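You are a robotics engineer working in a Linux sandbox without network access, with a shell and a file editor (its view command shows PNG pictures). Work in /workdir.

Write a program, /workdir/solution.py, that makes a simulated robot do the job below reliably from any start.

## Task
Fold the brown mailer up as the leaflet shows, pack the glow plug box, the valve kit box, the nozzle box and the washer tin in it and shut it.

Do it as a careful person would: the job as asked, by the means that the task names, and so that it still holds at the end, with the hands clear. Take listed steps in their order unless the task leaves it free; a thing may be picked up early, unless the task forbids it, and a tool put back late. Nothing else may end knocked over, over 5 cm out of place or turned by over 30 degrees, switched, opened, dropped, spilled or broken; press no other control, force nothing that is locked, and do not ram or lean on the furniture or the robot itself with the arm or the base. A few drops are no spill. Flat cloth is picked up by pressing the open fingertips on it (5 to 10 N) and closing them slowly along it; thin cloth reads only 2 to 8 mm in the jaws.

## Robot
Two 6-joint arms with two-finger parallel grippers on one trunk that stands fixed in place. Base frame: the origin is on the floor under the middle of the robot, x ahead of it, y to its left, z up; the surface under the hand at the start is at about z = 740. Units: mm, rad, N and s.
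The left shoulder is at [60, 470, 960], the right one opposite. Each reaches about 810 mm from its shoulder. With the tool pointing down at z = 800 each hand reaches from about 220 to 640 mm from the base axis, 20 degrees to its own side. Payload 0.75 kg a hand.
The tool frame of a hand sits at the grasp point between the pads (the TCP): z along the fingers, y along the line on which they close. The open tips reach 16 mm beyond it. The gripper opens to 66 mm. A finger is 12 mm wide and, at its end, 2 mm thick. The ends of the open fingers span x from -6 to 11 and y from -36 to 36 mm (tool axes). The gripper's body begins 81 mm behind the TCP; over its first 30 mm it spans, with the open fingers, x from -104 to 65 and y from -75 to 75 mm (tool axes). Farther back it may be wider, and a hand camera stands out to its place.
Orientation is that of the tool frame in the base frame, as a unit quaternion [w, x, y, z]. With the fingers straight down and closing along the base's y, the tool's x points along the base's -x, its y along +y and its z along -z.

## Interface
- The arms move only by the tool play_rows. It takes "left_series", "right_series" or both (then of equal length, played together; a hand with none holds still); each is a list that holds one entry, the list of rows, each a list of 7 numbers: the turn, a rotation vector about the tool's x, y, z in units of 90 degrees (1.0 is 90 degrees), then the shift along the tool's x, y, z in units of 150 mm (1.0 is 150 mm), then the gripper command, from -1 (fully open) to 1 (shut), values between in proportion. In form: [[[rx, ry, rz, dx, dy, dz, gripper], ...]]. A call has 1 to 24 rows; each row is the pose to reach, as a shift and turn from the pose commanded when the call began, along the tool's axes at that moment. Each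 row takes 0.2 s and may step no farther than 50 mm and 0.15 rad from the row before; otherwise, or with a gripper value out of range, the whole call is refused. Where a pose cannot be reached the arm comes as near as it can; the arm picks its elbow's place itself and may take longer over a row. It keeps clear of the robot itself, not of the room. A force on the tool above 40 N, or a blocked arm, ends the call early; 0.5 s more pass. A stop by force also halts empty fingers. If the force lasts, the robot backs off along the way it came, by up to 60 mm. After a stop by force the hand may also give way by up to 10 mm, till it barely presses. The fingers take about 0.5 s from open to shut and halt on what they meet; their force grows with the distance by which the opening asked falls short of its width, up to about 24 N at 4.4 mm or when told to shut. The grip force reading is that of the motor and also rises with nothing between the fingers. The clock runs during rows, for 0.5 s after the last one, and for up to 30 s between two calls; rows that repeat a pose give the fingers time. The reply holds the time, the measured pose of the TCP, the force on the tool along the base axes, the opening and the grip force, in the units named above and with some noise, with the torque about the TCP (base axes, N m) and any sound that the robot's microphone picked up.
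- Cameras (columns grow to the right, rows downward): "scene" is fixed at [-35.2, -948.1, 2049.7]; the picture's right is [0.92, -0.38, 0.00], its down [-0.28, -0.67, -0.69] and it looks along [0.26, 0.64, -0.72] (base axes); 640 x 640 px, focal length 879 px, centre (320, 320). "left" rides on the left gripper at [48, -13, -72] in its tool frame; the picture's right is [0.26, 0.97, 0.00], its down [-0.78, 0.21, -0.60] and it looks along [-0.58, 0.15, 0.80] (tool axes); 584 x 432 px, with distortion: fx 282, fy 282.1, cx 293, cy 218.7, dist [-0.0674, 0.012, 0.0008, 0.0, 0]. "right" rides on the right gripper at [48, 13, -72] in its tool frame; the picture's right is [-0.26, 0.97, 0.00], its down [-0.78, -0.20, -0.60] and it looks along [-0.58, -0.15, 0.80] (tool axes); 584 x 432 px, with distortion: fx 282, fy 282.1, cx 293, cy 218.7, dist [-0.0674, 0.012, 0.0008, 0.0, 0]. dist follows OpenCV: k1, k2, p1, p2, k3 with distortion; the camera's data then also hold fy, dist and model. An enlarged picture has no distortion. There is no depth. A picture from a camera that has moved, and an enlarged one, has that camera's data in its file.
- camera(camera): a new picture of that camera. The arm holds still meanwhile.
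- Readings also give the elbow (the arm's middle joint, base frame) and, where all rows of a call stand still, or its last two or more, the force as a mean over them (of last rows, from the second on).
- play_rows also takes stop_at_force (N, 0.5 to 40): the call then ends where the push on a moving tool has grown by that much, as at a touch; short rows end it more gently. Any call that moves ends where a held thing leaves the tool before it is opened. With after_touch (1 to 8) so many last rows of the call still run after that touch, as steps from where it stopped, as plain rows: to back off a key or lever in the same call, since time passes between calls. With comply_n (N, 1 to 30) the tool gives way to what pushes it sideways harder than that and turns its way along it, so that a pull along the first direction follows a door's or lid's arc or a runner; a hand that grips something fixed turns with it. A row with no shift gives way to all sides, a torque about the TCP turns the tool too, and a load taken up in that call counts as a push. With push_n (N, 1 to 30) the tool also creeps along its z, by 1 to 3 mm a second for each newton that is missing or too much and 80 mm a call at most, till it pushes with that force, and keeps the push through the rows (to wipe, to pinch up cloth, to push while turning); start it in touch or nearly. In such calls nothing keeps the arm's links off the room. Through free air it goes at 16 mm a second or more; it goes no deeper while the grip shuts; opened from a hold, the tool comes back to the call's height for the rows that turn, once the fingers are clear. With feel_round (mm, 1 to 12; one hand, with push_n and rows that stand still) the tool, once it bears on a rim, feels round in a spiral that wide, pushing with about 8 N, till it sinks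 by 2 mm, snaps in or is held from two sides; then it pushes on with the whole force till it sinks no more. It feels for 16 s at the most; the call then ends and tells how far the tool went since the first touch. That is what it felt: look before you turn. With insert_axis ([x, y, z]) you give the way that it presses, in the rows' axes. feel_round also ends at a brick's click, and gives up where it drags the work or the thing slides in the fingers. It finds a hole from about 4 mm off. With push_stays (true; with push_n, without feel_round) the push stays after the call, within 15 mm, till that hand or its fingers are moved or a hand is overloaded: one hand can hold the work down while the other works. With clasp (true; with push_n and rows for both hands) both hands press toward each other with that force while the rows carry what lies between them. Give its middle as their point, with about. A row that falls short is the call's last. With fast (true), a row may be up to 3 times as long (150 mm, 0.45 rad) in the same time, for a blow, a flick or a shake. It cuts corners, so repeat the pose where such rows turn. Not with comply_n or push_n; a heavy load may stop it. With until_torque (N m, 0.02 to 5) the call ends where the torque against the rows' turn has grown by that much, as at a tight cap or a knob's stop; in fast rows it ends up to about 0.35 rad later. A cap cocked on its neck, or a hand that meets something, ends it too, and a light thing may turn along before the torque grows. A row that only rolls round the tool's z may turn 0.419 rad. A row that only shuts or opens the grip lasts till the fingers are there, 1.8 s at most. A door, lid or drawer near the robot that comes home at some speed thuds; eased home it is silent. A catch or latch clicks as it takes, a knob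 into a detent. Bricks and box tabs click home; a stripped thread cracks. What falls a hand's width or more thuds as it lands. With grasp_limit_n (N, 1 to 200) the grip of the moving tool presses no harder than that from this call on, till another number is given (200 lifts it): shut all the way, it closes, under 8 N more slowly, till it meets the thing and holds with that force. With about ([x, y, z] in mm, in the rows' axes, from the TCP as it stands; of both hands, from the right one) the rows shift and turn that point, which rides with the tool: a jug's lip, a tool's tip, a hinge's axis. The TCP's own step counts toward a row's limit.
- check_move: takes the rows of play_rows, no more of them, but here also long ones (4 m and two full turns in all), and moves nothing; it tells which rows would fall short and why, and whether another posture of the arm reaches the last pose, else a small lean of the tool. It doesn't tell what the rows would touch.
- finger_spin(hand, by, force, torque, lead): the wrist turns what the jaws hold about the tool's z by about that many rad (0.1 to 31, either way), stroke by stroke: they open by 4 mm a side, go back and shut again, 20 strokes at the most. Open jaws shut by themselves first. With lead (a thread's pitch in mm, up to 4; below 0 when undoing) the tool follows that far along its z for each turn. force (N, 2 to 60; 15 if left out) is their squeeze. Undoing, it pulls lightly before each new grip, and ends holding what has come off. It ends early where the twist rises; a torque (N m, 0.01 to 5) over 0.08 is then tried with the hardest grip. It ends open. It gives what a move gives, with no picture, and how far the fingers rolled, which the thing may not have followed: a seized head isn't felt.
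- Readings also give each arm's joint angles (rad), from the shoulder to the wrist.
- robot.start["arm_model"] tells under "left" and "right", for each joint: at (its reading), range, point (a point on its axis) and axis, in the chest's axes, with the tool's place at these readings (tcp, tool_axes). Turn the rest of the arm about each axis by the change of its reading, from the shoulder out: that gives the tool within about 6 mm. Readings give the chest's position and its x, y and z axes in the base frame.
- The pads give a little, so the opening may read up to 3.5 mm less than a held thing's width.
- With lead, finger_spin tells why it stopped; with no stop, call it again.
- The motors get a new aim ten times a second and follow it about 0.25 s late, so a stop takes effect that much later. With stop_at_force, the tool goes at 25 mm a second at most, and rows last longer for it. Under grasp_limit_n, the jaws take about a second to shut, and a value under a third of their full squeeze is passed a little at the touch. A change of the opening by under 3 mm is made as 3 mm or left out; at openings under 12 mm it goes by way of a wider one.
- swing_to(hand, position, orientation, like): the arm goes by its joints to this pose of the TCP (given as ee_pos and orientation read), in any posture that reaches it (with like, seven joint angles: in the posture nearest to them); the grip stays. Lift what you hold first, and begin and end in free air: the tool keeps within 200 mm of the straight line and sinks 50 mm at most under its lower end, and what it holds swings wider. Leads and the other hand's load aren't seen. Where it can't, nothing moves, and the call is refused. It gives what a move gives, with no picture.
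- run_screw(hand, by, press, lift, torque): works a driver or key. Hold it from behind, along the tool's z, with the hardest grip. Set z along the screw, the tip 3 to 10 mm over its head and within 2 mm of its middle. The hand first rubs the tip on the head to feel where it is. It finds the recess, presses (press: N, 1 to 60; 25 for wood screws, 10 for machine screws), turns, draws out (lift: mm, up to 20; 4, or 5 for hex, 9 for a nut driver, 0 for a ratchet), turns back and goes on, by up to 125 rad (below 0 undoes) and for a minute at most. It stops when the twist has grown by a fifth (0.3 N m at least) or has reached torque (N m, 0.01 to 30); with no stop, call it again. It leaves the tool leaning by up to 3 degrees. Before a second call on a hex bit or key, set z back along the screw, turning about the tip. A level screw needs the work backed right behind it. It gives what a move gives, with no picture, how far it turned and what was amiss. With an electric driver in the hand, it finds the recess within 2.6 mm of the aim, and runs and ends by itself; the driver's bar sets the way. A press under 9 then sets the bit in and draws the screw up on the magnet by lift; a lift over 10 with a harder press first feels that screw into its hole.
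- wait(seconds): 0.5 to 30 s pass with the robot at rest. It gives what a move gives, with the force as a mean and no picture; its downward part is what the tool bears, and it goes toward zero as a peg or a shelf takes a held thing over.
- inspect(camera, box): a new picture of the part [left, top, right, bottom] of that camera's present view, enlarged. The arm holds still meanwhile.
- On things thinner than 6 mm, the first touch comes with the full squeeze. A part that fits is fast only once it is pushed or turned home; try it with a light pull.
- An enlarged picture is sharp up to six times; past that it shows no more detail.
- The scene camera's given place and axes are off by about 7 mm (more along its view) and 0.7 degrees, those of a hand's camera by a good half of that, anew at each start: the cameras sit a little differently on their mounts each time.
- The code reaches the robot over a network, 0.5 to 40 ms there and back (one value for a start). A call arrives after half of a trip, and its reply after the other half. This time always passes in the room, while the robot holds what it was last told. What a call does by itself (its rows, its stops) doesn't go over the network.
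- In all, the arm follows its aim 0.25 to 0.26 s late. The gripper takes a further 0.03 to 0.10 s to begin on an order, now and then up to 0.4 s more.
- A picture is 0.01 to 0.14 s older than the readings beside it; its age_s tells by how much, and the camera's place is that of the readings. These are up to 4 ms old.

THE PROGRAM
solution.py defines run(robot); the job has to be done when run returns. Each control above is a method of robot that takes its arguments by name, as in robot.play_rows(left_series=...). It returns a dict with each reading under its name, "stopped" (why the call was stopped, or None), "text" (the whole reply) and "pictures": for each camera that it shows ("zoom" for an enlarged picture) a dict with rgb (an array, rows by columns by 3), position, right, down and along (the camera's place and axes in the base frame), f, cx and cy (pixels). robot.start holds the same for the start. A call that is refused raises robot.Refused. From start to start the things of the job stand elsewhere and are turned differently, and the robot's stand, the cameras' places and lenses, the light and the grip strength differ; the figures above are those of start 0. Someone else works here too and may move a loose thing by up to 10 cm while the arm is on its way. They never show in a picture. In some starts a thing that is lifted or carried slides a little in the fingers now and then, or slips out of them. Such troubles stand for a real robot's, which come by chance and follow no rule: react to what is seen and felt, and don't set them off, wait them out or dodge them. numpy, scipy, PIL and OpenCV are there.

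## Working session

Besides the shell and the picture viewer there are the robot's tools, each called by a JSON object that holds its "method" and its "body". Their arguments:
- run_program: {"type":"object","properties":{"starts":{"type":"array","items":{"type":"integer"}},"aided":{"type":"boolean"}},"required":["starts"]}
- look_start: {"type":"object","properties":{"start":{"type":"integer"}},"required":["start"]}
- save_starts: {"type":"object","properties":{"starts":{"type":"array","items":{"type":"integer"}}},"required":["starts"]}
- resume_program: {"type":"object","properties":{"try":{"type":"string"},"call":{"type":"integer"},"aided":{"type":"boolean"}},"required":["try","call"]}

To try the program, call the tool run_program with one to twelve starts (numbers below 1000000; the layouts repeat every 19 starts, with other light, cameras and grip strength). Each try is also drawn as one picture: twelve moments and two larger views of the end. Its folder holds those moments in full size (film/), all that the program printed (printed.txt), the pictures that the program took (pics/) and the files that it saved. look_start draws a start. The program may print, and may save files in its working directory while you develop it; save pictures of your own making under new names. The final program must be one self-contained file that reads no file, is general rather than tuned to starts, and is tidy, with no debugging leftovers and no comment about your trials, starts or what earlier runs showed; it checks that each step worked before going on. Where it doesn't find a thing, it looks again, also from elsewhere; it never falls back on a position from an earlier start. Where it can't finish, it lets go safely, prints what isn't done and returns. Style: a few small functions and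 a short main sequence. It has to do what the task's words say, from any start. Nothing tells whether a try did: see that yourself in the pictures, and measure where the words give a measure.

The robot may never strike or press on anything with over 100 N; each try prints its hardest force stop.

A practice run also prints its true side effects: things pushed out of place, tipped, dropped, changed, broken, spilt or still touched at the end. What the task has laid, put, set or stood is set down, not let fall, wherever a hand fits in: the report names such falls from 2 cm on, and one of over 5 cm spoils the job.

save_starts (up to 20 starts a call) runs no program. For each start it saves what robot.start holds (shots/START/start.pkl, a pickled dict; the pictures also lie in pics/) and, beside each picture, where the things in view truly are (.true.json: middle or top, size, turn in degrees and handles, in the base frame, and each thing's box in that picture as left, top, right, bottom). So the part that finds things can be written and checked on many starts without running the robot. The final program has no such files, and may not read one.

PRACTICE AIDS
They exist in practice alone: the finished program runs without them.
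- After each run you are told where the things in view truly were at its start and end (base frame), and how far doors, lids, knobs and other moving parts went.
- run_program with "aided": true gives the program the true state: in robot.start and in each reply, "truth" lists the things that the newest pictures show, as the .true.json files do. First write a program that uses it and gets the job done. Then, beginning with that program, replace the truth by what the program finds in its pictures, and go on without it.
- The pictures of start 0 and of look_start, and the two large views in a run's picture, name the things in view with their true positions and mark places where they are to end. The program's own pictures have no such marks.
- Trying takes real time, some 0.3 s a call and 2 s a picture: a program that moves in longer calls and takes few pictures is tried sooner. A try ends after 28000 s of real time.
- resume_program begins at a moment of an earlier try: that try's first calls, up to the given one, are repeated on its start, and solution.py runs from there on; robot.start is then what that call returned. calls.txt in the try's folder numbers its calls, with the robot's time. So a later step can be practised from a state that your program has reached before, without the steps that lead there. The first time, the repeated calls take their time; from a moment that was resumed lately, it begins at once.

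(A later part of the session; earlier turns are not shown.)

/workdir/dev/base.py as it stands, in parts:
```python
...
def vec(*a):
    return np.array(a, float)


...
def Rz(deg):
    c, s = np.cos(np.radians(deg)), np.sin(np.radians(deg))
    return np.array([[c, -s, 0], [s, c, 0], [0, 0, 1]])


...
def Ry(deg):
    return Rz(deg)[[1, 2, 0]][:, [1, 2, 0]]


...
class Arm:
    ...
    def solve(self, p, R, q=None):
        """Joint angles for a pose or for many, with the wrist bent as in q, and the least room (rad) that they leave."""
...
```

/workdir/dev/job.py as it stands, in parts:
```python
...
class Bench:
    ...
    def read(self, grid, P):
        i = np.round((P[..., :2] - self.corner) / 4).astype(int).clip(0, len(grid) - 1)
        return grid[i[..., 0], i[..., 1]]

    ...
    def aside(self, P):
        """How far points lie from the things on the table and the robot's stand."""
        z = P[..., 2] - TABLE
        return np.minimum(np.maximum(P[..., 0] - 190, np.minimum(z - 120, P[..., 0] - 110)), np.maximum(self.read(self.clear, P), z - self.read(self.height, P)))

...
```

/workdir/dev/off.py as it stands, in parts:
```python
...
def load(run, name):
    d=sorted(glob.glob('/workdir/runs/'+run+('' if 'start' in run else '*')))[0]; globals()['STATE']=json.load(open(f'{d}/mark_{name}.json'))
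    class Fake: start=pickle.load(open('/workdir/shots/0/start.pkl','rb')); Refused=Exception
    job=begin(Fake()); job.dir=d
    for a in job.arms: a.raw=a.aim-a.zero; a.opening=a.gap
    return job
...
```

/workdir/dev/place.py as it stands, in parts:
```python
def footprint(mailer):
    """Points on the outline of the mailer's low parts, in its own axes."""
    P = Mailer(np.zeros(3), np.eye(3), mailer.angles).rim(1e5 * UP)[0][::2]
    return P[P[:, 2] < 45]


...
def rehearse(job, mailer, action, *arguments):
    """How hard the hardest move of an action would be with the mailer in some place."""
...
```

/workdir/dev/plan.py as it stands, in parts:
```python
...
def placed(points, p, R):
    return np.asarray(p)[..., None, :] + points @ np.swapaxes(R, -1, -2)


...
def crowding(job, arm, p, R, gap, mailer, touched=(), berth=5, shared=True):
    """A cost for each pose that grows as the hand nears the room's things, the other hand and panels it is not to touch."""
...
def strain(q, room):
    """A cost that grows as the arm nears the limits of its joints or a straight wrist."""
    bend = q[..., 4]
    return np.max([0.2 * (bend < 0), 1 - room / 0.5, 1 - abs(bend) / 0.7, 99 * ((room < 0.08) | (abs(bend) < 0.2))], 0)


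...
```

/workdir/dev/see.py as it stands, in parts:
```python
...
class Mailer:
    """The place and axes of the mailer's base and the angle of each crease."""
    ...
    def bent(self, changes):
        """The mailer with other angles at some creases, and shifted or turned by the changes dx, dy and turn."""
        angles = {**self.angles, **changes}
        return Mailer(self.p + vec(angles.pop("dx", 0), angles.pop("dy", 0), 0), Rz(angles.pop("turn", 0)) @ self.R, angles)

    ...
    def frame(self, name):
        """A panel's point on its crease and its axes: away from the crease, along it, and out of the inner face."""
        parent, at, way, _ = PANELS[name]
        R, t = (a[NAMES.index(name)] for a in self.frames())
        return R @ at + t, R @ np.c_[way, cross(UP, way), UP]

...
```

```bash
cd /workdir/dev && cat place.py main.py lid.py m20.py s6.py s11.py mk.sh
```

```text
def footprint(mailer):
    """Points on the outline of the mailer's low parts, in its own axes."""
    P = Mailer(np.zeros(3), np.eye(3), mailer.angles).rim(1e5 * UP)[0][::2]
    return P[P[:, 2] < 45]


def passage(mailer, target, angle):
    """The course that turns the mailer by an angle about the middle of its footprint while it takes it to a place."""
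    P, f = footprint(mailer), np.linspace(0, 1, 3 + int(abs(angle) / 20))
    middle = (P.min(0) + P.max(0)) / 2 @ mailer.R.T
    swung = np.array([middle - Rz(a) @ middle for a in f * angle])
    dx, dy, _ = (swung + np.outer(f, target.p - mailer.p - swung[-1])).T
    return {"dx": dx, "dy": dy, "turn": f * angle}


def shift(job, course):
    """Slides the mailer along a course, by its base or, once that stands, by its front wall."""
    front = job.mailer.angles["front"]
    if front < 60:
        bear(job, job.arm, (0, 0, 3), 66, 13, UPRIGHT, (), steps(course, 20))
        return let_go(job, job.arm)
    grips = [(abs(slant) / 40 + abs(v) / 80, 34, v, slant) for slant in (0, -15, 15) for v in (0, -30, 30)]
    course = {name: (0, *values, values[-1]) for name, values in course.items()}
    twist(job, "front", grips, {**course, "front": [front] * len(course["turn"])})


def rehearse(job, mailer, action, *arguments):
    """How hard the hardest move of an action would be with the mailer in some place."""
    rehearsal = Rehearsal(job, mailer); QUIET.append(1)
    try:
        action(rehearsal, *arguments)
        return max(rehearsal.costs)
    except Failed as why:
        WHY[:] = [why, len(rehearsal.costs)]
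        return np.inf
    finally: QUIET.pop(); SCAN[:] = np.round(rehearsal.costs[1:], 1)


def places(job, facings, ahead, held):
    """Free places for the mailer, likeliest first: near one of the facings, about that far ahead, and with the spot held (y) in the right hand's reach."""
    mailer, bench, found = job.mailer.levelled(), job.bench, []
    p = np.array(list(product(range(324, 517, 12), range(-24, 397, 12), [TABLE])))
    (x, y, _), outline = p.T, footprint(mailer)
    for bearing in mailer.bearing + np.arange(0, 360, 5):
        P = placed(outline, p, Rz(bearing))
        clear = np.minimum(bench.aside(P), bench.support(P) + 0.25 * np.linalg.norm(outline, axis=1)).min(1)
        askew = np.min([abs((bearing - facing + 180) % 360 - 180) for facing in facings], 0)
        stretch = np.linalg.norm((p + held * Rz(bearing)[:, 1] - job.right.points[1])[:, :2], axis=1)
        elbow_room = bench.aside(p - 280 * np.sign(held) * Rz(bearing)[:, 1] + 60 * UP)
        cost = (askew / 12 + ((x - ahead) / 45) ** 2 + ((y - 180) / 110) ** 2 + (stretch - 640).clip(0) ** 2 / 900 * bool(held)
                + (30 - clear).clip(0) ** 2 / 250 + (20 - elbow_room).clip(0) / 15)
        found += [(c, *at, bearing) for c, at in zip(cost[clear > 4], p[clear > 4])]
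    found = np.array(found).reshape(-1, 5)
    while len(found):
        best = found[found[:, 0].argmin()]
        yield Mailer(best[1:4], Rz(best[4]), mailer.angles)
        found = found[np.linalg.norm((found - best)[:, 1:] * (1, 1, 1, 4), axis=1) > 36]


def arrange(job, stage, wish):
    """Moves the mailer, if need be, to where a rehearsal shows that the hands can do a stage with ease. Tells whether it did."""
    def clear(course):
        return min(job.bench.aside(placed(outline, m.p, m.R)).min() for m in map(mailer.bent, steps(course, 8)))

    def hardship(m):
        return rehearse(job, m, *stage) + max(0, 372 - m.p[0]) / 20

    mailer = job.mailer.levelled()
    outline, best = footprint(mailer), (hardship(mailer) - 0.5, None); log('here', mailer.p, round(mailer.bearing), best[0], np.array(SCAN), WHY)
    if best[0] < 1.9:
        return False
    stand_back(job)
    for k, target in zip(range(16), places(job, *wish)):
        if best[0] < 1.5 + k / 4:
            break
        angle = (target.bearing - mailer.bearing + 180) % 360 - 180
        for course in [passage(mailer, target, a) for a in (angle, angle - 360 * np.sign(angle)) if abs(a) < 250]:
            cost = max(min(0, clear({"turn": (0, 0)})) - clear(course), 0) / 4; log('way', target.p, round(target.bearing), round(course["turn"][-1]), round(cost, 1))
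            if cost < 4 and (cost := max(cost, rehearse(job, mailer, shift, course))) < best[0]:
                best = min(best, (max(cost, hardship(target)), course), key=lambda b: b[0]); log('there', round(cost, 1), best[0], np.array(SCAN), WHY)
                if cost < 1.5:
                    break
    if np.isinf(best[0]):
        raise Failed("there is no place where the hands can do it")
    if best[1]:
        shift(job, best[1])
        survey(job, *["front"] * bool(25 < mailer.angles["front"] < 70))
        job.mailer = job.mailer.levelled()
    return bool(best[1])


def stand_back(job):
    """Lets go of whatever the hands hold or press, and parks them."""
    job.held = None
    for arm in job.arms:
        with suppress(Failed):
            if arm.taken_from:
                put_back(job, arm)
            elif arm.load.any():
                let_go(job, arm)
            elif off_fingers(*arm.pose, arm.opening, job.mailer.rim(1e5 * UP)[0]) < 25:
                job.move(arm, (None, None, max(arm.opening, 24)), rest=2)
                withdraw(job, arm, 90)
        park(job, arm)


TRIES = 3
STAGES = (("find the mailer", (get_ready,), None),
          ("lift the front wall", (lift_front,), ((10,), 410, -185)),
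          ("fold up the front wall", (raise_front,), ((10,), 410, -185)),
          ("fold up the back wall", (raise_back,), ((12,), 400, -185)),
          ("fold the left side", (fold_side, "L"), ((-18,), 425, -185)),
          ("fold the left wing", (wing, "L"), ((-8,), 400, -185)),
          ("fold the right side", (fold_side, "R"), ((172,), 390, 82)),
          ("fold the right wing", (wing, "R"), ((172,), 385, 82)),
          ("find the things", (find_things,), None),
          ("pack the things", (pack,), ((15, 195), 380, 0)),
          ("shut the lid", (shut,), ((15, 200), 400, 0)))


def attempt(job, stage, wish):
    """Does a stage. After a mishap it looks at the mailer anew and goes on from what it sees."""
    for k in range(TRIES):
        try:
            if k and job.bench:
                stand_back(job)
                survey(job, *loose(job))
            if wish and arrange(job, stage, wish):
                arrange(job, stage, wish)
            return stage[0](job, *stage[1:])
        except (Failed, job.robot.Refused) as why:
            log('FAILED', why)
            if k == TRIES - 1:
                raise


def finish(job, first=0, last=99):
    for k, (task, stage, wish) in list(enumerate(STAGES))[first:last]:
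        try:
            job.robot.limit = job.robot.clock + LIMITS[k]
            attempt(job, stage, wish); mark(job, 's%d' % k)
        except (Failed, job.robot.Refused) as why:
            print(f"Not done: {', '.join(task for task, *_ in STAGES[k:])}. The reason: {why}.")
            break
    if job.bench:
        stand_back(job)


def pinch(job, name, spot, course, slants, grip, touched=()):
    """Bends a crease between the fingertips, which follow a spot on the panel and one on its parent, given by (u, v, the way back from the crease).

    A row of the course holds the lid's angle, the crease's angle, the jaws' slack, the hand's least tilt against the parent and its push."""
    def state(row):
        return job.mailer.bent({"lid": row[0], name: row[1]})

    def pose(row, pitch, lag, flip, out=0):
        (crease, bent), flat = state(row).frame(name), state((row[0], 0)).frame(name)[1]
        tip = bent @ vec(*spot[:2], -1.5)
        x, _, z = tip @ flat + vec(spot[2], 0, 1.5)
        tilt = max(np.radians(row[3] + lag), np.arctan2(z, x))
        axes, gap = flat @ Ry(-np.degrees(tilt)) @ Rx(pitch), min(66, (z / np.sin(tilt) if tilt > 0.3 else np.hypot(x, z)) + row[2])
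        return crease + tip - axes @ vec(gap / 2, 0, out + abs(pitch) / 12), axes @ Rz(90 * flip), gap, -row[4] * UP

    def build(*option):
        return [pose(course[0], *option, 50)] + [pose(row, *option) for row in course], [job.mailer, *map(state, course)]

    option, like = choose(job, job.arm, build, [(abs(pitch) / 50 + lag / 50, pitch, lag, flip) for pitch, lag in slants for flip in (1, -1)], ["lid", name, *touched])
    arrive(job, job.arm, like)
    job.move(job.arm, pose(course[0], *option), step=15, grasp_limit_n=grip)
    for part in np.array_split(np.vstack([np.linspace(a, b, 5)[1:] for a, b in zip(course, course[1:])]), PARTS[1]):
        job.move(job.arm, *[pose(row, *option) for row in part], step=8); dbg(job, 'pinch')


def fold_wing(job, name):
    s, lid = 1 if name[-1] == "L" else -1, job.mailer.angles["lid"]
    if job.mailer.angles[name] < 55:
        grips = [(abs(slant - 45) / 30, 33, 3 * s, -slant * s) for slant in range(15, 76, 10)]
        twist(job, name, grips, {name: (job.mailer.angles[name], 126, 66)}, ["lid"])
    course = [(job.mailer.angles[name] - 6, 8), (95, 4), (130, 0), (168, 0), *[(168, 0)] * 3, (130, 3), (96, 12)]
    pinch(job, name, (32, 6 * s, 32), [(lid, angle, slack, 55, 0) for angle, slack in course], product(range(-60, 61, 15), (0, 17, 33)), 200)
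    withdraw(job, job.arm, 70)
    return 96


def fold_flap(job, name):
    grips = [(abs(slant) / 40 + abs(v) / 60, 30, v, slant) for slant in range(-30, 31, 15) for v in (0, -20, 20)]
    twist(job, name, grips, {name: (job.mailer.angles[name], 16, 71, 36), "lid": (job.mailer.angles["lid"], 9, 9, 1)}, ["lid"])
    return 35


def wing(job, side):
    if job.mailer.angles["wing" + side] < 88:
        hold(job, "R" if side == "L" else "L")
        until(job, "wing" + side, 90, fold_wing)


def tuck(job):
    """Pinches the ridge between lid and flap, which steers the flap in behind the front wall; then the rear finger presses the lid home."""
    lid, flap = job.mailer.angles["lid"], job.mailer.angles["flap"]
    bent = min(lid + 10, 42)
    course = [(lid - 2, flap - 8, 10, 70, 0), (bent - 2, max(flap, 65), 6, 70, 0), (bent, 100, 3, 68, 3), (bent + 2, 135, -2, 68, 5), (45, 135, -3, 68, 5), (58, 135, -3, 64, 5),
              (70, 125, -3, 55, 5), (75, 75, 0, 0, 3), (82, 40, 0, 0, 3), (90, 0, 0, 0, 3), *[(91, -6, 0, -5, 14)] * 3]
    pinch(job, "flap", (33, 0, 34), course, product(range(-30, 31, 10), [0]), 8, ["front"])
    let_go(job, job.arm)
    job.mailer.angles.update(flap=90, lid=88)
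    survey(job, "lid")


def press_lid(job, name):
    bear(job, job.arm, (-36, 0, 60), 20, 15, UPRIGHT, NAMES)
    let_go(job, job.arm)
    return 90


def shut(job):
    make_room(job, job.arm)
    if job.mailer.angles["lid"] < 64:
        until(job, "flap", 27, fold_flap)
        tuck(job)
    if job.mailer.angles["lid"] < 64:
        job.mailer.angles["flap"] = 60
        raise Failed("the flap did not go in behind the front wall")
    until(job, "lid", 87, press_lid)
def run(robot):
    job = begin(robot)
    try: finish(job, globals().get('FIRST', 0))
    except RuntimeError as e:
        if 'overtime' not in str(e): raise
    cam(job, 'scene'); zoom(job, job.mailer.p, 500)
exec(open('/workdir/dev/off.py').read())
import time, io, contextlib
from multiprocessing import Pool
survey=lambda *a:None
def log(*a):
    if not QUIET and a[0] in SHOW: print('  ',*a)
SHOW=('here','there','way') if 'v' in sys.argv else ()
def one(run):
    out=io.StringIO()
    with contextlib.redirect_stdout(out):
        job=load(run,'cal' if os.path.exists('/workdir/runs/'+run+'/mark_cal.json') else 's0'); job=Rehearsal(job,job.mailer); print(run,end=': '); ims=[]
        for k,(task,stage,wish) in enumerate(STAGES[1:8]):
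            t=time.process_time(); job.costs=[0]; m0=job.mailer
            if k==0: draw_bench(job,'/tmp/b%s.png'%run); ims.append(cv2.imread('/tmp/b%s.png'%run))
            try: arrange(job,stage,wish); moved=np.linalg.norm(job.mailer.at(99,0)-m0.at(99,0))>3; stage[0](job,*stage[1:])
            except Failed as e: print(k,'FAILED',e); break
            d=job.mailer.p-job.left.points[1]
            print('[%d %s%.1f %ds]'%(k+1,int(moved)*('(%d,%d,%d) '%(*job.mailer.p[:2],job.mailer.bearing)),max(job.costs),time.process_time()-t),end=' ')
            if k in (0,1,2,4): draw_bench(job,'/tmp/b%s.png'%run); ims.append(cv2.imread('/tmp/b%s.png'%run))
    return out.getvalue(), np.hstack([i[30:200,20:230] for i in (ims+[ims[0]*0]*5)[:5]])
if __name__=='__main__':
    runs=[os.path.basename(d) for a in sys.argv[1:] if a!='v' for d in sorted(glob.glob('/workdir/runs/'+a)) if os.path.exists(d+'/mark_cal.json') or os.path.exists(d+'/mark_s0.json')]; ims=[]
    with Pool(2) as P:
        for o,im in P.imap(one,runs): print(re.sub(' +',' ',o),flush=True); ims.append(im)
    cv2.imwrite('/workdir/pics/m.png',np.vstack(ims))
exec(open('/workdir/dev/off.py').read())
for run,x,y,b in (('069_start5',384,48,16),('069_start12',408,288,0),('069_start12',408,288,12)):
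    j=load(run,'cal'); m=Mailer(vec(x,y,740),Rz(b)).bent({'front':84,'back earL':36}); DEBUG[:]=['loud']; print(run,x,y,b)
    print(rehearse(j,m,raise_back),SCAN,WHY)
#!/bin/bash
# mk.sh main.py [run mark]...
cd /workdir/dev; cat base.py see.py job.py plan.py fold.py sides.py items.py pack.py lid.py place.py main.py dbg.py $1 > /workdir/solution.py; shift
[ -n "$1" ] && echo "STATES = []" >> /workdir/solution.py
while [ -n "$1" ]; do d=$(ls -d /workdir/runs/$1* | head -1); python3 -c "
import json; s=json.load(open('$d/mark_$2.json')); s['id']='$1 $2'; open('/workdir/solution.py','a').write('\nSTATES.append(%r)\n'%s); print('$(basename $d)', s['n'])"; shift 2; done
python3 -m py_compile /workdir/solution.py; rm -rf /workdir/__pycache__
```

```bash
cd /workdir/dev && cat dbg.py off.py; cat /tmp/s10.txt | head -60; cat s10.py
```

```text
import json, base64, zlib, pickle
np.set_printoptions(precision=1, suppress=True, linewidth=200)
QUIET = []; WHY = []
def log(*a):
    if QUIET and 'loud' not in DEBUG: return
    with open('log.txt', 'a') as f: print(*a, file=f)
ABBR = lambda n: ''.join(w[0] for w in n.replace('brown mailer ', '').split()).upper()
JOBS = [None]
LIMITS = [200, 260, 300, 560, 600, 330, 650, 330, 150, 900, 400]
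class Spy:
    clock, limit = 0, 1e9
    def __init__(s, robot, n): s.robot, s.n, s.start, s.Refused, s.T, s.scene, s.line = robot, n, robot.start, robot.Refused, {}, None, ''
    def __getattr__(s, name):
        def call(**k):
            try: r = getattr(s.robot, name)(**k)
            except s.Refused as e:
                log('  REFUSED', name, e); raise
            s.n += 1; s.last = r; s.clock = r.get('clock') or s.clock
            if s.clock > s.limit: s.limit = 1e9; log('OVERTIME', s.clock); raise RuntimeError('overtime')
            if 'scene' in r.get('pictures', {}): s.scene = r['pictures']['scene']
            extra = [l for l in r['text'].split('\n') if l and not l.startswith(('left_', 'right_', 'chest', 'clock', 'left joints', 'right joints', 'stops so'))]
            if (extra or r['stopped']) and name not in ('camera', 'inspect'): log('  TXT', s.n, r.get('clock'), extra, r['stopped'])
            if r.get('truth'):
                T = {t['name']: t for t in r['truth']}; s.T.update(T); b = T.get('brown mailer')
                line = ' '.join('%s=%.0f' % (ABBR(n), t['now']) for n, t in sorted(T.items()) if 'now' in t and abs(t['now']) > .5) + ' ' + str(b and (*b['centre'], b['yaw']+90, b['tilt']))
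                new = {ABBR(n): t['now'] for n, t in s.T.items() if 'now' in t}; old = s.line or {}
                if b: new.update(x=b['centre'][0], y=b['centre'][1], z=b['centre'][2], yaw=b['yaw']+90, tilt=b['tilt'])
                for k in ('nozzle box', 'valve kit box', 'glow plug box', 'washer tin'):
                    if k in T: new.update({k[:2]+'x': T[k]['centre'][0], k[:2]+'y': T[k]['centre'][1], k[:2]+'z': T[k]['centre'][2], k[:2]+'t': T[k]['tilt']})
                ch = {k: v for k, v in new.items() if abs(v - old.get(k, 0)) > (2.5 if v > 20 else 1.5)}
                if ch: log('   #%d' % s.n, ' '.join('%s=%.0f' % kv for kv in ch.items()))
                s.line = {**old, **ch}
            return r
        return call
def cam(job, c=None): job.robot.camera(camera=c or job.arm.name)
def zoom(job, P, size):
    s = job.robot
    if s.scene is None: s.camera(camera='scene')
    c = s.scene; d = np.asarray(P, float)-c['position']; z = d@c['along']
    u, v = c['cx']+c['f']*(d@c['right'])/z, c['cy']+c['f']*(d@c['down'])/z; w = size/2*c['f']/z
    u = np.clip(u, w, 640-w); v = np.clip(v, w, 640-w)
    s.inspect(camera='scene', box=[int(u-w), int(v-w), int(u+w), int(v+w)])
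def show(job, tag='', arm=None):
    if not job.real: return
    arm = arm or job.arm; m = job.mailer; p, R = arm.pose; pa, Ra = arm.chain(arm.aim)[:2]; r = arm.reply; h = R[:, 1]*arm.opening/2
    log(tag, r['clock'], 'tips', m.R.T@(p+h-m.at(0, 0)), m.R.T@(p-h-m.at(0, 0)), 'err', m.R.T@(p-pa), 'F', m.R.T@np.array(r.get(arm.name+'_mean force', r[arm.name+'_wrist_force'])), 'T', m.R.T@np.array(r[arm.name+'_torque'])*10, 'op', arm.opening, r[arm.name+'_finger_force'])
def overlay(view, m, tag):
    im = np.ascontiguousarray(view.picture['rgb'][..., ::-1]); im = (255*(im/255.)**.8).astype('u1')
    idx, ok = view.matched
    for (u, v), o in zip(view.project(m.rim(view.p)[0][idx]), ok): cv2.circle(im, (int(u*16), int(v*16)), 14, (255, 255, 0) if o else (0, 0, 255), -1, cv2.LINE_AA, 4)
    cv2.imwrite('ov_%s.jpg' % tag, im)
def plain(o):
    if isinstance(o, Bench): return {'B': base64.b64encode(zlib.compress(pickle.dumps({k: np.round(v).astype('i2') if np.ndim(v) == 2 else v for k, v in vars(o).items()}))).decode()}
    if isinstance(o, Thing): return {'TH': plain(dict(name=o.name, p=o.p, bearing=o.bearing))}
    if isinstance(o, np.ndarray): return {'@': o.tolist()}
    if isinstance(o, tuple): return {'()': [plain(x) for x in o]}
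    if isinstance(o, list): return [plain(x) for x in o]
    if isinstance(o, dict): return {k: plain(v) for k, v in o.items()}
    return o.item() if isinstance(o, np.generic) else o
def unplain(o):
    if isinstance(o, list): return [unplain(x) for x in o]
    if not isinstance(o, dict): return o
    if 'TH' in o:
        d = unplain(o['TH']); t = Thing(*[r for r in THINGS if r[0] == d['name']][0]); t.p, t.bearing = d['p'], d['bearing']; return t
    if 'B' in o:
        b = Bench.__new__(Bench); vars(b).update(pickle.loads(zlib.decompress(base64.b64decode(o['B'])))); return b
    return np.array(o['@']) if '@' in o else tuple(unplain(x) for x in o['()']) if '()' in o else {k: unplain(v) for k, v in o.items()}
ARMKEYS = 'offset q0 limits points axes R0 p0 zero lean load cmd aim gap mount lens wrist links taken_from'.split()
def mark(job, name, quiet=False):
    st = dict(n=job.robot.n, clock=job.robot.clock, arms=[{k: getattr(a, k) for k in ARMKEYS} for a in job.arms], place=(job.mailer.p, job.mailer.R), angles=job.mailer.angles, arm=job.arm.name,
              more={k: v for k, v in vars(job).items() if k not in ('robot', 'left', 'right', 'arms', 'arm', 'mailer', 'heard', 'costs')})
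    json.dump(plain(st), open('mark_%s.json' % name, 'w')); log('@%s' % name) if quiet else log('== mark', name, job.robot.n, job.robot.clock)
def begin(robot):
    st = unplain(globals().get('STATE'))
    if 'STATES' in globals(): st = min(unplain(STATES), key=lambda s: abs(s['clock'] - (robot.start.get('clock') or s['clock'])) + sum(np.abs(a['aim'] - a['zero'] - np.delete(robot.start[h + '_joint angles'], 2)).sum() for h, a in zip(('left', 'right'), s['arms']))); log('state', st['id']); globals()['ID'] = st['id']
    spy = Spy(robot, st['n'] if st else 0); spy.last = robot.start; spy.clock = robot.start.get('clock') or (st or {}).get('clock', 0)
    if not st:
        JOBS[0] = Job(spy); return JOBS[0]
    job = JOBS[0] = Job.__new__(Job); job.robot, job.heard, job.arms, job.locked, job.costs, job.things, job.vacated, job.held = spy, '', [], [], [], [Thing(*r) for r in THINGS], [], None
    for name, d in zip(('left', 'right'), st['arms']):
        a = Arm.__new__(Arm); a.name, a.side = name, 1 if name == 'left' else -1; a.offset = np.zeros(3); a.taken_from = None; vars(a).update(d)
        if 'links' not in d:
            t, _, _, (_, s, e, _, w, _) = a.chain(np.zeros(6)); u = e-s; a.wrist, a.links = t-w, (np.linalg.norm(u), np.linalg.norm(w-e), np.arctan2(u[0], u[2]))
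        a.read(robot.start); job.arms.append(a)
    spy.start = {**robot.start, 'pictures': {h: robot.start.get('pictures', {}).get(h) or spy.camera(camera=h)['pictures'][h] for h in ('left', 'right')}} if 'ake' not in str(type(robot)) else robot.start
    job.left, job.right = job.arms; job.arm = getattr(job, st['arm']); job.mailer = Mailer(*st['place'], st['angles']); vars(job).update(st['more'])
    return job
TRUE = {'front': 'front wall', 'back': 'back wall', 'lid': 'lid', 'flap': 'tuck flap'}
for s_, w_ in (('L', 'left'), ('R', 'right')):
    TRUE.update({k+s_: w_+' '+v for k, v in {'front ear': 'front ear', 'back ear': 'back ear', 'wing': 'lid wing', 'outer': 'outer wall', 'top': 'wall top', 'inner': 'inner wall'}.items()})
def truth(job):
    for k, v in TRUE.items():
        t = job.robot.T.get('brown mailer '+v)
        if t: job.mailer.angles[k] = t['now']
DEBUG = []
def dbg(job, tag):
    if tag in DEBUG: show(job, tag)
    if tag+'!' in DEBUG: show(job, tag); cam(job)
PARTS = [1, 1]
QMIN = [0.7]
def T(job, *names): return {n: job.robot.T.get('brown mailer ' + TRUE[n], {}).get('now') for n in names}
FAKE = lambda job: 'ake' in str(type(job.robot.robot))
CLEAR = []
def why(job, arm, w, m, touched):
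    c = crowding(job, arm, *w[:3], m, touched); names = ['room', 'floor', 'rival']
    names += [min(NAMES, key=lambda n: off_body(*w[:2], cloud(m, [n]))), min(set(NAMES) - set(touched), key=lambda n: off_fingers(*w[:3], cloud(m, [n]))) + '/f']
    return '%s=%.1f' % (names[np.argmin(CLEAR)], c) if c > .3 else ''
def explain(job, arm, build, options, touched):
    if QUIET and 'loud' not in DEBUG: return
    for o, bend in product(options, (1, -1)):
        ways, ms = build(*o); out = []
        for w, m in zip(ways, ms):
            q, room = arm.solve(*w[:2], np.full(6, bend)); s = strain(q, room); jump = len(out) and np.abs(q - q_).max() > 1.3; q_ = q; out.append('JUMP' * int(jump) + ('%s' % q[2:] if s > .9 or 'q' in DEBUG else '') + why(job, arm, w, m, touched) * (bend > 0))
        log('  why', o, bend, '|'.join(out))
def draw_bench(job, path='bench.png'):
    b = job.bench; im = np.dstack([np.where(b.clear < 0, b.height * 2, 0), np.where(b.clear > 0, 80 + b.clear / 2, 0), 150 * (b.board > 0) + 100 * (b.support(np.indices(b.clear.shape).transpose(1, 2, 0) * 4 + b.corner) < 0)]).clip(0, 255).astype('u1')
    for i, j in ((job.mailer.rim(UP * 1e5)[0][:, :2] - b.corner) / 4).round().astype(int): im[i, j] = 255
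    cv2.imwrite(path, im[::-1, ::-1])
def leaning(job, R):
    z = -job.mailer.R.T @ R[:, 2]; lean, toward = np.degrees(np.arccos(np.clip(z[2], -1, 1))), np.degrees(np.arctan2(z[1], z[0]))
    x = turn(Rz(toward) @ vec(0, -np.radians(lean), 0)) @ job.mailer.R.T @ R[:, 0]
    return int(round(lean)), int(round(toward)), int(round(np.degrees(np.arctan2(x[1], x[0]))))
SCAN = []
LAST = []
STROKES = [(6, -24, 22), (12, -32, 27)]
def tab(job, tag):
    if not job.real: return
    s = 'R' if job.locked else 'L'; o, t, i, f, b = [x or 0 for x in T(job, *[n + s for n in ('outer', 'top', 'inner', 'front ear', 'back ear')]).values()]
    a = np.radians(np.cumsum([o, t, i])); L = vec(58, 7, 59)
    show(job, '%s %.1f %.1f %.1f tab %.1f %.1f ears %.0f %.0f' % (tag, o, t, i, 93 + L @ np.cos(a), 1.5 + L @ np.sin(a), f, b))
# offline: the program's parts with the state of a mark, and a run's pictures as views
import os; os.environ['OMP_NUM_THREADS']=os.environ['OPENBLAS_NUM_THREADS']='1'
import glob, json, pickle, sys
D='/workdir/dev/'
for f_ in ('base.py','see.py','job.py','plan.py','fold.py','sides.py','items.py','pack.py','lid.py','place.py','main.py','dbg.py'):
    if os.path.exists(D+f_): exec(compile(open(D+f_).read(),f_,'exec'))
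def log(*a):
    if not QUIET or 'loud' in DEBUG: print(*a)
def load(run, name):
    d=sorted(glob.glob('/workdir/runs/'+run+('' if 'start' in run else '*')))[0]; globals()['STATE']=json.load(open(f'{d}/mark_{name}.json'))
    class Fake: start=pickle.load(open('/workdir/shots/0/start.pkl','rb')); Refused=Exception
    job=begin(Fake()); job.dir=d
    for a in job.arms: a.raw=a.aim-a.zero; a.opening=a.gap
    return job
def shot(job, f, opening=66):
    pic=json.load(open(f[:-4]+'.json')); pic['rgb']=cv2.imread(f)[...,::-1]; view=View(pic)
    if 'left' in f or 'right' in f:
        arm=job.left if 'left' in f else job.right; R=view.R@arm.mount[1].T
        q=arm.solve(view.p-R@arm.mount[0]+arm.offset,R)[0]+arm.zero; view.p,view.R=arm.eye(q); view.hide_fingers(*arm.chain(q)[:2],opening)
    return view
def files(job, pat='*'): return [f for f in sorted(glob.glob(job.dir+'/pics/'+pat+'.png')) if '/000_' not in f]
def camera_files(job): return [f for f in sorted(glob.glob(job.dir+'/pics/*.png'),key=lambda f:int(os.path.basename(f).split('_')[0])) if '/000_' not in f]
stage 3 range(-40, 61, 10) x 330 370 410 450 490
  20 ccd2224dddd cddd3324ddd aaaaaaaaaac aaaaaaaaaaa aaaaaaaaaaa
  90 cc52224dddc cdd42224edc dddd22224cc ddddd2224cc aaaaaaaaaaa
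 160 cc21125dddc cdd21124ecc dddd22224cc dddd5222ccc ddddd52cccc
 230 cc11112ddcc cdd21123ccc dddd2112ccc dddd522cccc ddddd5ccccc
 300 cc12122dccc cdd2211cccc dddd21ccccc dddddcccccc ddddccccccc
 360 cc2112ccccc cdd22cccccc cddcccccccc ccccccccccc ccccccccccc
stage 4 range(-70, 21, 10) x 330 370 410 450 490
  20 aaaaa3eedd aaaaee5h55 aaaeee2h55 ahi55ee2h5 cchh5ee2hd
  90 aaaaa3eedd aaaa125edd aaaee1ehe5 aeeeee12h5 dde55ee2hi
 160 aaaaa3eedd aaaa225eed aaai122eed aeee1125he ddeeee122h
 230 aaaaa35edd aaaa225eed aaai2225ed ah11i222ee dde1i112ea
 300 aaaaaiiedd aaaai255ed aaa1i225ea aa11i222aa aah11i1aaa
 360 aaaaaiieea aaaa2ii5aa aaaa3iaaaa aaaaaaaaaa aaaaaaaaaa
stage 2 range(-60, 61, 10) x 330 370 410 450 490
  20 aaaa111111111 aaa1111111111 aa0000000001a 20000000001aa 0000000000aaa
  90 aaaa11111100a aaa111100001a aa000000001aa 10000000001aa 0000000001aaa
 160 aaaa11111001a aaa11110001aa aa000000002aa 2100000001aaa 000000001aaaa
 230 aaaa1111101aa aaa1111001aaa aa00000002aaa 400000001aaaa 00000001aaaaa
 300 aaaa111112aaa aaa111101aaaa aa100001aaaaa a100000aaaaaa a10000aaaaaaa
 360 aaaa2112aaaaa aaa2112aaaaaa aaa32aaaaaaaa aaaaaaaaaaaaa aaaaaaaaaaaaa
stage 6 range(140, 241, 10) x 330 370 410 450 490
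  20 aa11114bbba 22211114baa 54333fffaaa bbbfffffaaa bbbbbbbaaaa
  90 aa11114bbaa 11111114aaa 21111115aaa h222115aaaa bh5433aaaaa
 160 aa10014baaa 1111111aaaa 1111115aaaa h11115aaaaa b2114aaaaaa
 230 a410115aaaa 121114aaaaa 12111aaaaaa h211aaaaaaa h21aaaaaaaa
 300 a4115aaaaaa 111aaaaaaaa aaaaaaaaaaa aaaaaaaaaaa aaaaaaaaaaa
 360 aaaaaaaaaaa aaaaaaaaaaa aaaaaaaaaaa aaaaaaaaaaa aaaaaaaaaaa
exec(open('/workdir/dev/off.py').read())
from multiprocessing import Pool
survey=lambda *a:None
J=load('087_start22','s0'); J.bench.clear=J.bench.clear*0+200
ST={2:dict(front=33),3:dict(front=84),4:{'front':84,'back':84,'back earL':30,'innerL':31},
    5:{'front':86,'back':86,'back earL':90,'front earL':90,'innerL':90,'topL':90,'outerL':90}}
ST[6]={**ST[5],'wingL':96}; ST[7]={**ST[6],'front':90,'back':90,'back earR':90,'front earR':90,'innerR':90,'topR':90,'outerR':90}
def cell(a):
    k,x,y,b=a; m=Mailer(vec(x,y,740),Rz(b)).bent(ST[k]); job=Rehearsal(J,m); job.locked=[n for n,v in ST[k].items() if v==90]
    c=rehearse(job,m,*STAGES[k][1]); return '%d'%min(c,9) if c<99 else chr(96+min(WHY[1],26))
if __name__=='__main__':
  with Pool(2) as P:
    for k,bs in ((3,range(-40,61,10)),(4,range(-70,21,10)),(2,range(-60,61,10)),(6,range(140,241,10))):
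        print('stage',k,bs,'x 330 370 410 450 490',flush=True)
        for y in (20,90,160,230,300,360):
            o=P.map(cell,[(k,x,y,b) for x in (330,370,410,450,490) for b in bs],2); n=len(bs); print('%4d'%y,' '.join(''.join(o[i*n:i*n+n]) for i in range(5)),flush=True)
```

```bash
cd /workdir/dev && cp -r /workdir/dev/*.py /workdir/dev/bak12/ 2>/dev/null; ls -d bak*; time python3 s11.py | cut -c1-260; time python3 s6.py 069_start5 069_start12
```

```text
bak10
bak11
bak9
069_start5 384 48 16
choose 0.32 [30, -90, 0]
choose 6 None
  why (18, -6, -35, -1) 1 [ 1.3  0.8  1.4 -3.1]room=16.0|JUMP[1.4 0.8 1.3 3.1]room=14.9|JUMP[ 1.4  0.8  1.3 -3.1]room=6.8|JUMP[1.7 0.8 0.8 3. ]||JUMP|JUMP[ 2.4 -3.1  0.8 -0.1]room=7.7|JUMP|room=4.0
  why (18, -6, -35, -1) -1 |||||JUMP|JUMP[ 2.4  0.1 -0.8  3. ]|JUMP|
  why (18, -6, -35, 1) 1 room=16.0|room=16.0|room=8.3|||JUMP|JUMP[ 2.4 -3.1  0.8  3. ]|JUMP|room=3.2
  why (18, -6, -35, 1) -1 [ 1.3 -2.4 -1.4 -3.1]|JUMP[ 1.4 -2.3 -1.3  3.1]|JUMP[ 1.3 -2.3 -1.3 -3.1]|JUMP[ 1.7 -2.4 -0.8  3. ]||JUMP|||
choose 6 None
  why (18, -6, -35, -1) 1 room=16.0|room=16.0|room=16.0|room=3.2|room=1.5|room=1.5|room=16.0|room=16.0|room=16.0
  why (18, -6, -35, -1) -1 ||||||[ 2.3 -0.5 -0.8 -3.1]||
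  why (18, -6, -35, 1) 1 room=16.0|room=16.0|room=16.0|room=3.6|room=1.0||[ 2.3  2.7  0.7 -3.1]room=0.4|room=2.4|room=16.0
  why (18, -6, -35, 1) -1 ||||||||
choose 6 None
  why (18, -6, -35, -1) 1 [ 1.3  0.8  1.4 -3.1]room=16.0|JUMP[1.4 0.8 1.3 3.1]room=14.9|JUMP[ 1.4  0.8  1.3 -3.1]room=6.8|JUMP[1.7 0.8 0.8 3. ]||JUMP|JUMP[ 2.4 -3.1  0.8 -0.1]room=7.7|JUMP|room=4.0
  why (18, -6, -35, -1) -1 |||||JUMP|JUMP[ 2.4  0.1 -0.8  3. ]|JUMP|
  why (18, -6, -35, 1) 1 room=16.0|room=16.0|room=8.3|||JUMP|JUMP[ 2.4 -3.1  0.8  3. ]|JUMP|room=3.2
  why (18, -6, -35, 1) -1 [ 1.3 -2.4 -1.4 -3.1]|JUMP[ 1.4 -2.3 -1.3  3.1]|JUMP[ 1.3 -2.3 -1.3 -3.1]|JUMP[ 1.7 -2.4 -0.8  3. ]||JUMP|||
inf [np.float64(0.3)] [Failed('the left hand has no way to get there'), 2]
069_start12 408 288 0
choose 1.38 [30, -135, 180]
choose 6 None
  why (18, -6, -35, -1) 1 [0.3 0.5 2.2 3. ]|room=8.0|room=4.6|||room=16.0|room=16.0|room=16.0|room=16.0
  why (18, -6, -35, -1) -1 [ 0.3 -2.6 -2.2 -0.2]|[ 1.  -2.7 -1.8 -0.3]|[ 1.  -2.7 -1.8 -0.3]||||||
  why (18, -6, -35, 1) 1 [ 0.2  0.5  2.2 -0.1]|room=7.7|room=5.8|||room=0.4|room=4.9|room=2.4|room=5.7
  why (18, -6, -35, 1) -1 [ 0.2 -2.6 -2.2  3. ]|[ 0.9 -2.7 -1.8  2.8]|[ 0.9 -2.7 -1.8  2.9]||||||
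choose 6 None
  why (18, -6, -35, -1) 1 [0.2 0.6 2.2 2.9]room=16.0|room=16.0|room=16.0|room=3.3|room=15.2|room=16.0|room=16.0|room=16.0|room=16.0
  why (18, -6, -35, -1) -1 [ 0.2 -2.5 -2.2 -0.2]|[ 0.9 -2.6 -1.8 -0.4]|[ 0.9 -2.6 -1.8 -0.4]||||||
  why (18, -6, -35, 1) 1 [ 0.2  0.7  2.2 -0.2]room=16.0|[ 0.9  0.6  1.8 -0.4]room=16.0|[ 0.9  0.6  1.8 -0.4]room=13.4|room=3.3|room=1.0|room=4.3|room=8.9|room=8.3|room=10.4
  why (18, -6, -35, 1) -1 [ 0.2 -2.5 -2.2  3. ]|[ 0.9 -2.6 -1.8  2.7]|[ 0.9 -2.6 -1.8  2.7]||||||
choose 6 None
  why (18, -6, -35, -1) 1 [0.3 0.5 2.2 3. ]|room=8.0|room=4.6|||room=16.0|room=16.0|room=16.0|room=16.0
  why (18, -6, -35, -1) -1 [ 0.3 -2.6 -2.2 -0.2]|[ 1.  -2.7 -1.8 -0.3]|[ 1.  -2.7 -1.8 -0.3]||||||
  why (18, -6, -35, 1) 1 [ 0.2  0.5  2.2 -0.1]|room=7.7|room=5.8|||room=0.4|room=4.9|room=2.4|room=5.7
  why (18, -6, -35, 1) -1 [ 0.2 -2.6 -2.2  3. ]|[ 0.9 -2.7 -1.8  2.8]|[ 0.9 -2.7 -1.8  2.9]||||||
inf [np.float64(1.4)] [Failed('the left hand has no way to get there'), 2]
069_start12 408 288 12
choose 6 None
  why (42, -90, 0) 1 [ 0.2  0.6  1.2 -1.1]|[ 0.2  0.7  1.1 -1.2]room=8.2|[ 0.2  0.7  1.1 -1.2]room=8.2|[ 0.2  0.7  1.1 -1.2]room=8.2|[ 0.2  0.7  1.1 -1.2]room=8.2
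  why (42, -90, 0) -1 [ 0.2 -2.5 -1.2  2. ]|[ 0.2 -2.5 -1.1  2. ]|[ 0.2 -2.5 -1.1  2. ]|[ 0.2 -2.5 -1.1  2. ]|[ 0.2 -2.5 -1.1  2. ]
  why (42, -90, 180) 1 [0.3 0.7 1.2 2. ]|[0.2 0.7 1.1 2. ]room=16.0|[0.2 0.7 1.1 2. ]room=16.0|[0.2 0.7 1.1 2. ]room=16.0|[0.2 0.7 1.1 2. ]room=16.0
  why (42, -90, 180) -1 [ 0.3 -2.5 -1.2 -1.1]|[ 0.2 -2.5 -1.1 -1.2]|[ 0.2 -2.5 -1.1 -1.2]|[ 0.2 -2.5 -1.1 -1.2]|[ 0.2 -2.5 -1.1 -1.2]
inf [] [Failed('the right hand has no way to get there'), 1]
069_start5: [1 (408,48,21) 0.7 2s] [2 0.6 1s] 2 FAILED there is no place where the hands can do it

069_start12: [1 0.3 0s] [2 (408,276,-34) 1.0 6s] 2 FAILED there is no place where the hands can do it

real	0m4.859s
user	0m4.804s
sys	0m0.032s

real	0m20.734s
user	0m37.119s
sys	0m2.125s
```

View /workdir/pics/m.png

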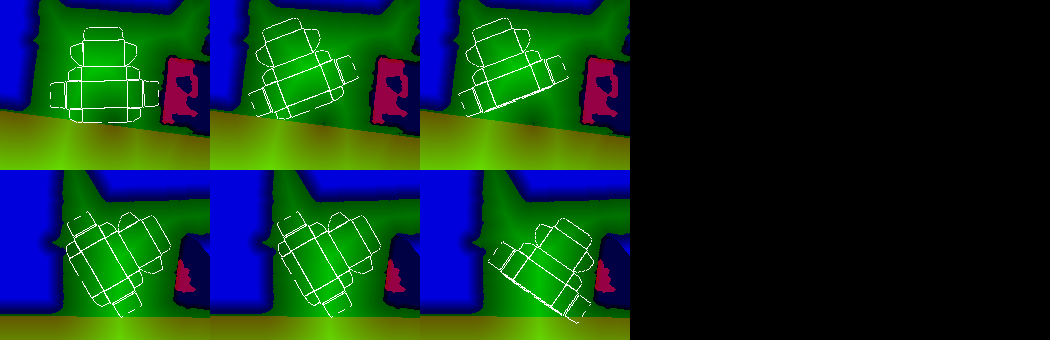

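```bash
cd /workdir/dev && mkdir -p /workdir/bak13 && cp *.py /workdir/bak13/ && cat > s12.py <<'E'
exec(open('/workdir/dev/off.py').read())
def gp(first,name,angles,u,v,slant,flip):
    p,R=first.bent(angles).frame(name); axes=R@Rz(slant)@Ry(-90)@Rz(90*flip); return p+R@vec(u,v,0),axes
for run,x,y,b in (('069_start5',384,48,16),('069_start12',408,288,0)):
    j=load(run,'cal'); m=Mailer(vec(x,y,740),Rz(b)).bent({'front':84,'back earL':36}); j.mailer=m; arm=j.left
    print(run,'clear along y at x=480', [(yy,int(j.bench.read(j.bench.clear,vec(480,yy,0)))) for yy in range(y+100,y+400,30)])
    for flip in (1,-1):
      for slant in (-50,-35,-20,0,20):
        print('flip',flip,'slant',slant,end='  ')
        for back in (0,25,50,70,85,95):
            s=''
            for ear in (0,15,30,45,60,75):
                st={'back':back,'back earL':ear}; p,R=gp(m,'back earL',st,18,-3,slant,flip)
                c=crowding(j,arm,p,R,0,m.bent(st),['back earL','back','wingL']); k=min(strain(*arm.solve(p,R,np.full(6,bend))) for bend in (1,-1))
                s+='x' if k>5 else '%d'%min(9,c+k)
            print(s,end=' ')
        print()
E
python3 s12.py
```

```text
069_start5 clear along y at x=480 [(148, 134), (178, 106), (208, 75), (238, 48), (268, 16), (298, -16), (328, -46), (358, -73), (388, -105), (418, -133)]
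flip 1 slant -50  xxx9xx 999222 921112 001222 01xx22 111123 
flip 1 slant -35  x99920 999200 992000 920000 400057 300299 
flip 1 slant -20  x99920 999300 9940x0 991048 932799 959999 
flip 1 slant 0  999810 9992x0 999014 999999 999999 999999 
flip 1 slant 20  9995x0 x99200 x99999 xxx999 xxxxxx xxxxxx 
flip -1 slant -50  xxx99x 999310 998310 996x20 99xx10 986311 
flip -1 slant -35  x99920 999200 992000 990000 992100 99x999 
flip -1 slant -20  x99920 999300 9960x0 999610 99x999 99x999 
flip -1 slant 0  999800 9991x0 999942 999999 99x999 99x999 
flip -1 slant 20  9994x0 x99977 x99999 xxx999 xxxxxx xxxxxx 
069_start12 clear along y at x=480 [(388, 113), (418, 88), (448, 56), (478, 28), (508, -8), (538, -36), (568, -68), (598, -96), (628, -122), (658, -142)]
flip 1 slant -50  xxxxxx xx2422 921112 201123 00112x 001123 
flip 1 slant -35  xxxx20 x99300 994000 982000 982158 996299 
flip 1 slant -20  xx9920 x99600 99920x 999349 999499 999999 
flip 1 slant 0  x99900 x99900 x99924 999979 99999x 99999x 
flip 1 slant 20  x99910 x99910 x99998 xx99xx xxxxxx xxxxxx 
flip -1 slant -50  xxxxxx xx8310 998310 999310 999610 99991x 
flip -1 slant -35  xxx920 x99300 999000 999910 99992x 99999x 
flip -1 slant -20  xx9930 x99600 99990x 999920 99999x 99999x 
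flip -1 slant 0  x99900 x99910 x99942 99999x 99999x 99999x 
flip -1 slant 20  999910 x99978 x9999x xx999x xxxxxx xxxxxx 
```

```bash
cd /workdir/dev && cat > s12.py <<'E'
exec(open('/workdir/dev/off.py').read())
from multiprocessing import Pool
def one(a):
    run,x,y,b=a
    j=load(run,'cal'); m=Mailer(vec(x,y,740),Rz(b)).bent({'front':84,'back earL':36}); j.mailer=m; s='%s %d %d %d: '%a
    s+='hold %.1f clr %d '%(rehearse(j,m,hold,'R'), j.bench.aside(placed(footprint(m),m.p,m.R)).min())
    grips = [(abs(slant + 37) / 30, 18, v, slant) for slant in range(-55, -19, 5) for v in (-3,)]
    for e0 in (50,60,70):
        for e1 in (15,30,45):
            ear=np.interp((0,25,50,70,95,95),(10,95),(e0,e1))
            s+='%4.1f'%min(9,rehearse(j,m,twist,'back earL',grips,{'back':(0,25,50,70,95,46),'back earL':ear},['back','wingL']))
        s+=' |'
    return s
with Pool(2) as P:
    for s in P.imap(one,[('069_start5',x,y,b) for x in (384,420) for y in (24,48,72) for b in (5,16,26)]+[('069_start12',x,y,b) for x in (372,408) for y in (264,288) for b in (-20,-10,0,10)]): print(s,flush=True)
E
time python3 s12.py
```

```text
069_start5 384 24 5: hold 0.6 clr 20  2.5 9.0 9.0 | 9.0 9.0 9.0 | 9.0 9.0 9.0 |
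069_start5 384 24 16: hold 0.5 clr 26  9.0 9.0 9.0 | 9.0 9.0 9.0 | 9.0 9.0 9.0 |
069_start5 384 24 26: hold 0.5 clr 41  9.0 9.0 9.0 | 9.0 9.0 9.0 | 9.0 9.0 9.0 |
069_start5 384 48 5: hold 0.4 clr 24  9.0 9.0 9.0 | 9.0 9.0 9.0 | 9.0 9.0 9.0 |
069_start5 384 48 16: hold 0.3 clr 28  9.0 9.0 9.0 | 9.0 9.0 9.0 | 9.0 9.0 9.0 |
069_start5 384 48 26: hold 0.6 clr 32  9.0 9.0 9.0 | 9.0 9.0 9.0 | 9.0 9.0 9.0 |
069_start5 384 72 5: hold 0.2 clr -4  9.0 9.0 9.0 | 9.0 9.0 9.0 | 9.0 9.0 9.0 |
069_start5 384 72 16: hold 0.4 clr 6  9.0 9.0 9.0 | 9.0 9.0 9.0 | 9.0 9.0 9.0 |
069_start5 384 72 26: hold 0.4 clr 8  9.0 9.0 9.0 | 9.0 9.0 9.0 | 9.0 9.0 9.0 |
069_start5 420 24 5: hold 0.5 clr 20  9.0 9.0 9.0 | 9.0 9.0 9.0 | 9.0 9.0 9.0 |
069_start5 420 24 16: hold 0.5 clr 23  9.0 9.0 9.0 | 9.0 9.0 9.0 | 9.0 9.0 9.0 |
069_start5 420 24 26: hold 0.7 clr 32  9.0 9.0 9.0 | 9.0 9.0 9.0 | 9.0 9.0 9.0 |
069_start5 420 48 5: hold 0.3 clr 20  9.0 9.0 9.0 | 9.0 9.0 9.0 | 9.0 9.0 9.0 |
069_start5 420 48 16: hold 0.5 clr 24  9.0 9.0 9.0 | 9.0 9.0 9.0 | 9.0 9.0 9.0 |
069_start5 420 48 26: hold 0.7 clr 28  9.0 9.0 9.0 | 9.0 9.0 9.0 | 9.0 9.0 9.0 |
069_start5 420 72 5: hold 0.3 clr -8  9.0 9.0 9.0 | 9.0 9.0 9.0 | 9.0 9.0 9.0 |
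069_start5 420 72 16: hold 0.5 clr -4  9.0 9.0 9.0 | 9.0 9.0 9.0 | 9.0 9.0 9.0 |
069_start5 420 72 26: hold 0.6 clr 4  9.0 9.0 9.0 | 9.0 9.0 9.0 | 9.0 9.0 9.0 |
069_start12 372 264 -20: hold 0.6 clr -17  9.0 9.0 9.0 | 9.0 9.0 9.0 | 9.0 9.0 9.0 |
069_start12 372 264 -10: hold 0.8 clr -16  9.0 9.0 9.0 | 3.3 2.1 9.0 | 3.2 2.1 9.0 |
069_start12 372 264 0: hold 1.1 clr -12  3.9 5.7 9.0 | 3.9 2.4 3.8 | 3.3 1.7 9.0 |
069_start12 372 264 10: hold 1.4 clr -16  9.0 9.0 9.0 | 9.0 4.0 4.1 | 5.9 9.0 9.0 |
069_start12 372 288 -20: hold 0.7 clr -8  9.0 9.0 9.0 | 9.0 9.0 9.0 | 9.0 9.0 9.0 |
069_start12 372 288 -10: hold 0.8 clr -9  9.0 9.0 9.0 | 9.0 9.0 9.0 | 9.0 9.0 9.0 |
069_start12 372 288 0: hold 1.2 clr -8  9.0 9.0 9.0 | 9.0 9.0 9.0 | 9.0 4.9 5.0 |
069_start12 372 288 10: hold 1.6 clr -8  9.0 9.0 9.0 | 9.0 9.0 9.0 | 9.0 9.0 9.0 |
069_start12 408 264 -20: hold 0.8 clr -16  9.0 9.0 9.0 | 9.0 9.0 9.0 | 9.0 9.0 9.0 |
069_start12 408 264 -10: hold 1.1 clr -12  9.0 9.0 9.0 | 9.0 9.0 9.0 | 9.0 9.0 9.0 |
069_start12 408 264 0: hold 1.3 clr -12  9.0 9.0 9.0 | 5.0 9.0 9.0 | 4.9 9.0 9.0 |
069_start12 408 264 10: hold 1.7 clr -12  9.0 9.0 9.0 | 9.0 5.9 9.0 | 9.0 9.0 9.0 |
069_start12 408 288 -20: hold 0.8 clr -8  9.0 9.0 9.0 | 9.0 9.0 9.0 | 9.0 9.0 9.0 |
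069_start12 408 288 -10: hold 1.1 clr -8  9.0 9.0 9.0 | 9.0 9.0 9.0 | 9.0 9.0 9.0 |
069_start12 408 288 0: hold 1.4 clr -6  9.0 9.0 9.0 | 9.0 9.0 9.0 | 9.0 9.0 9.0 |
069_start12 408 288 10: hold inf clr -8  9.0 9.0 9.0 | 9.0 9.0 9.0 | 9.0 9.0 9.0 |
real	0m23.546s
user	0m45.045s
sys	0m0.088s
```

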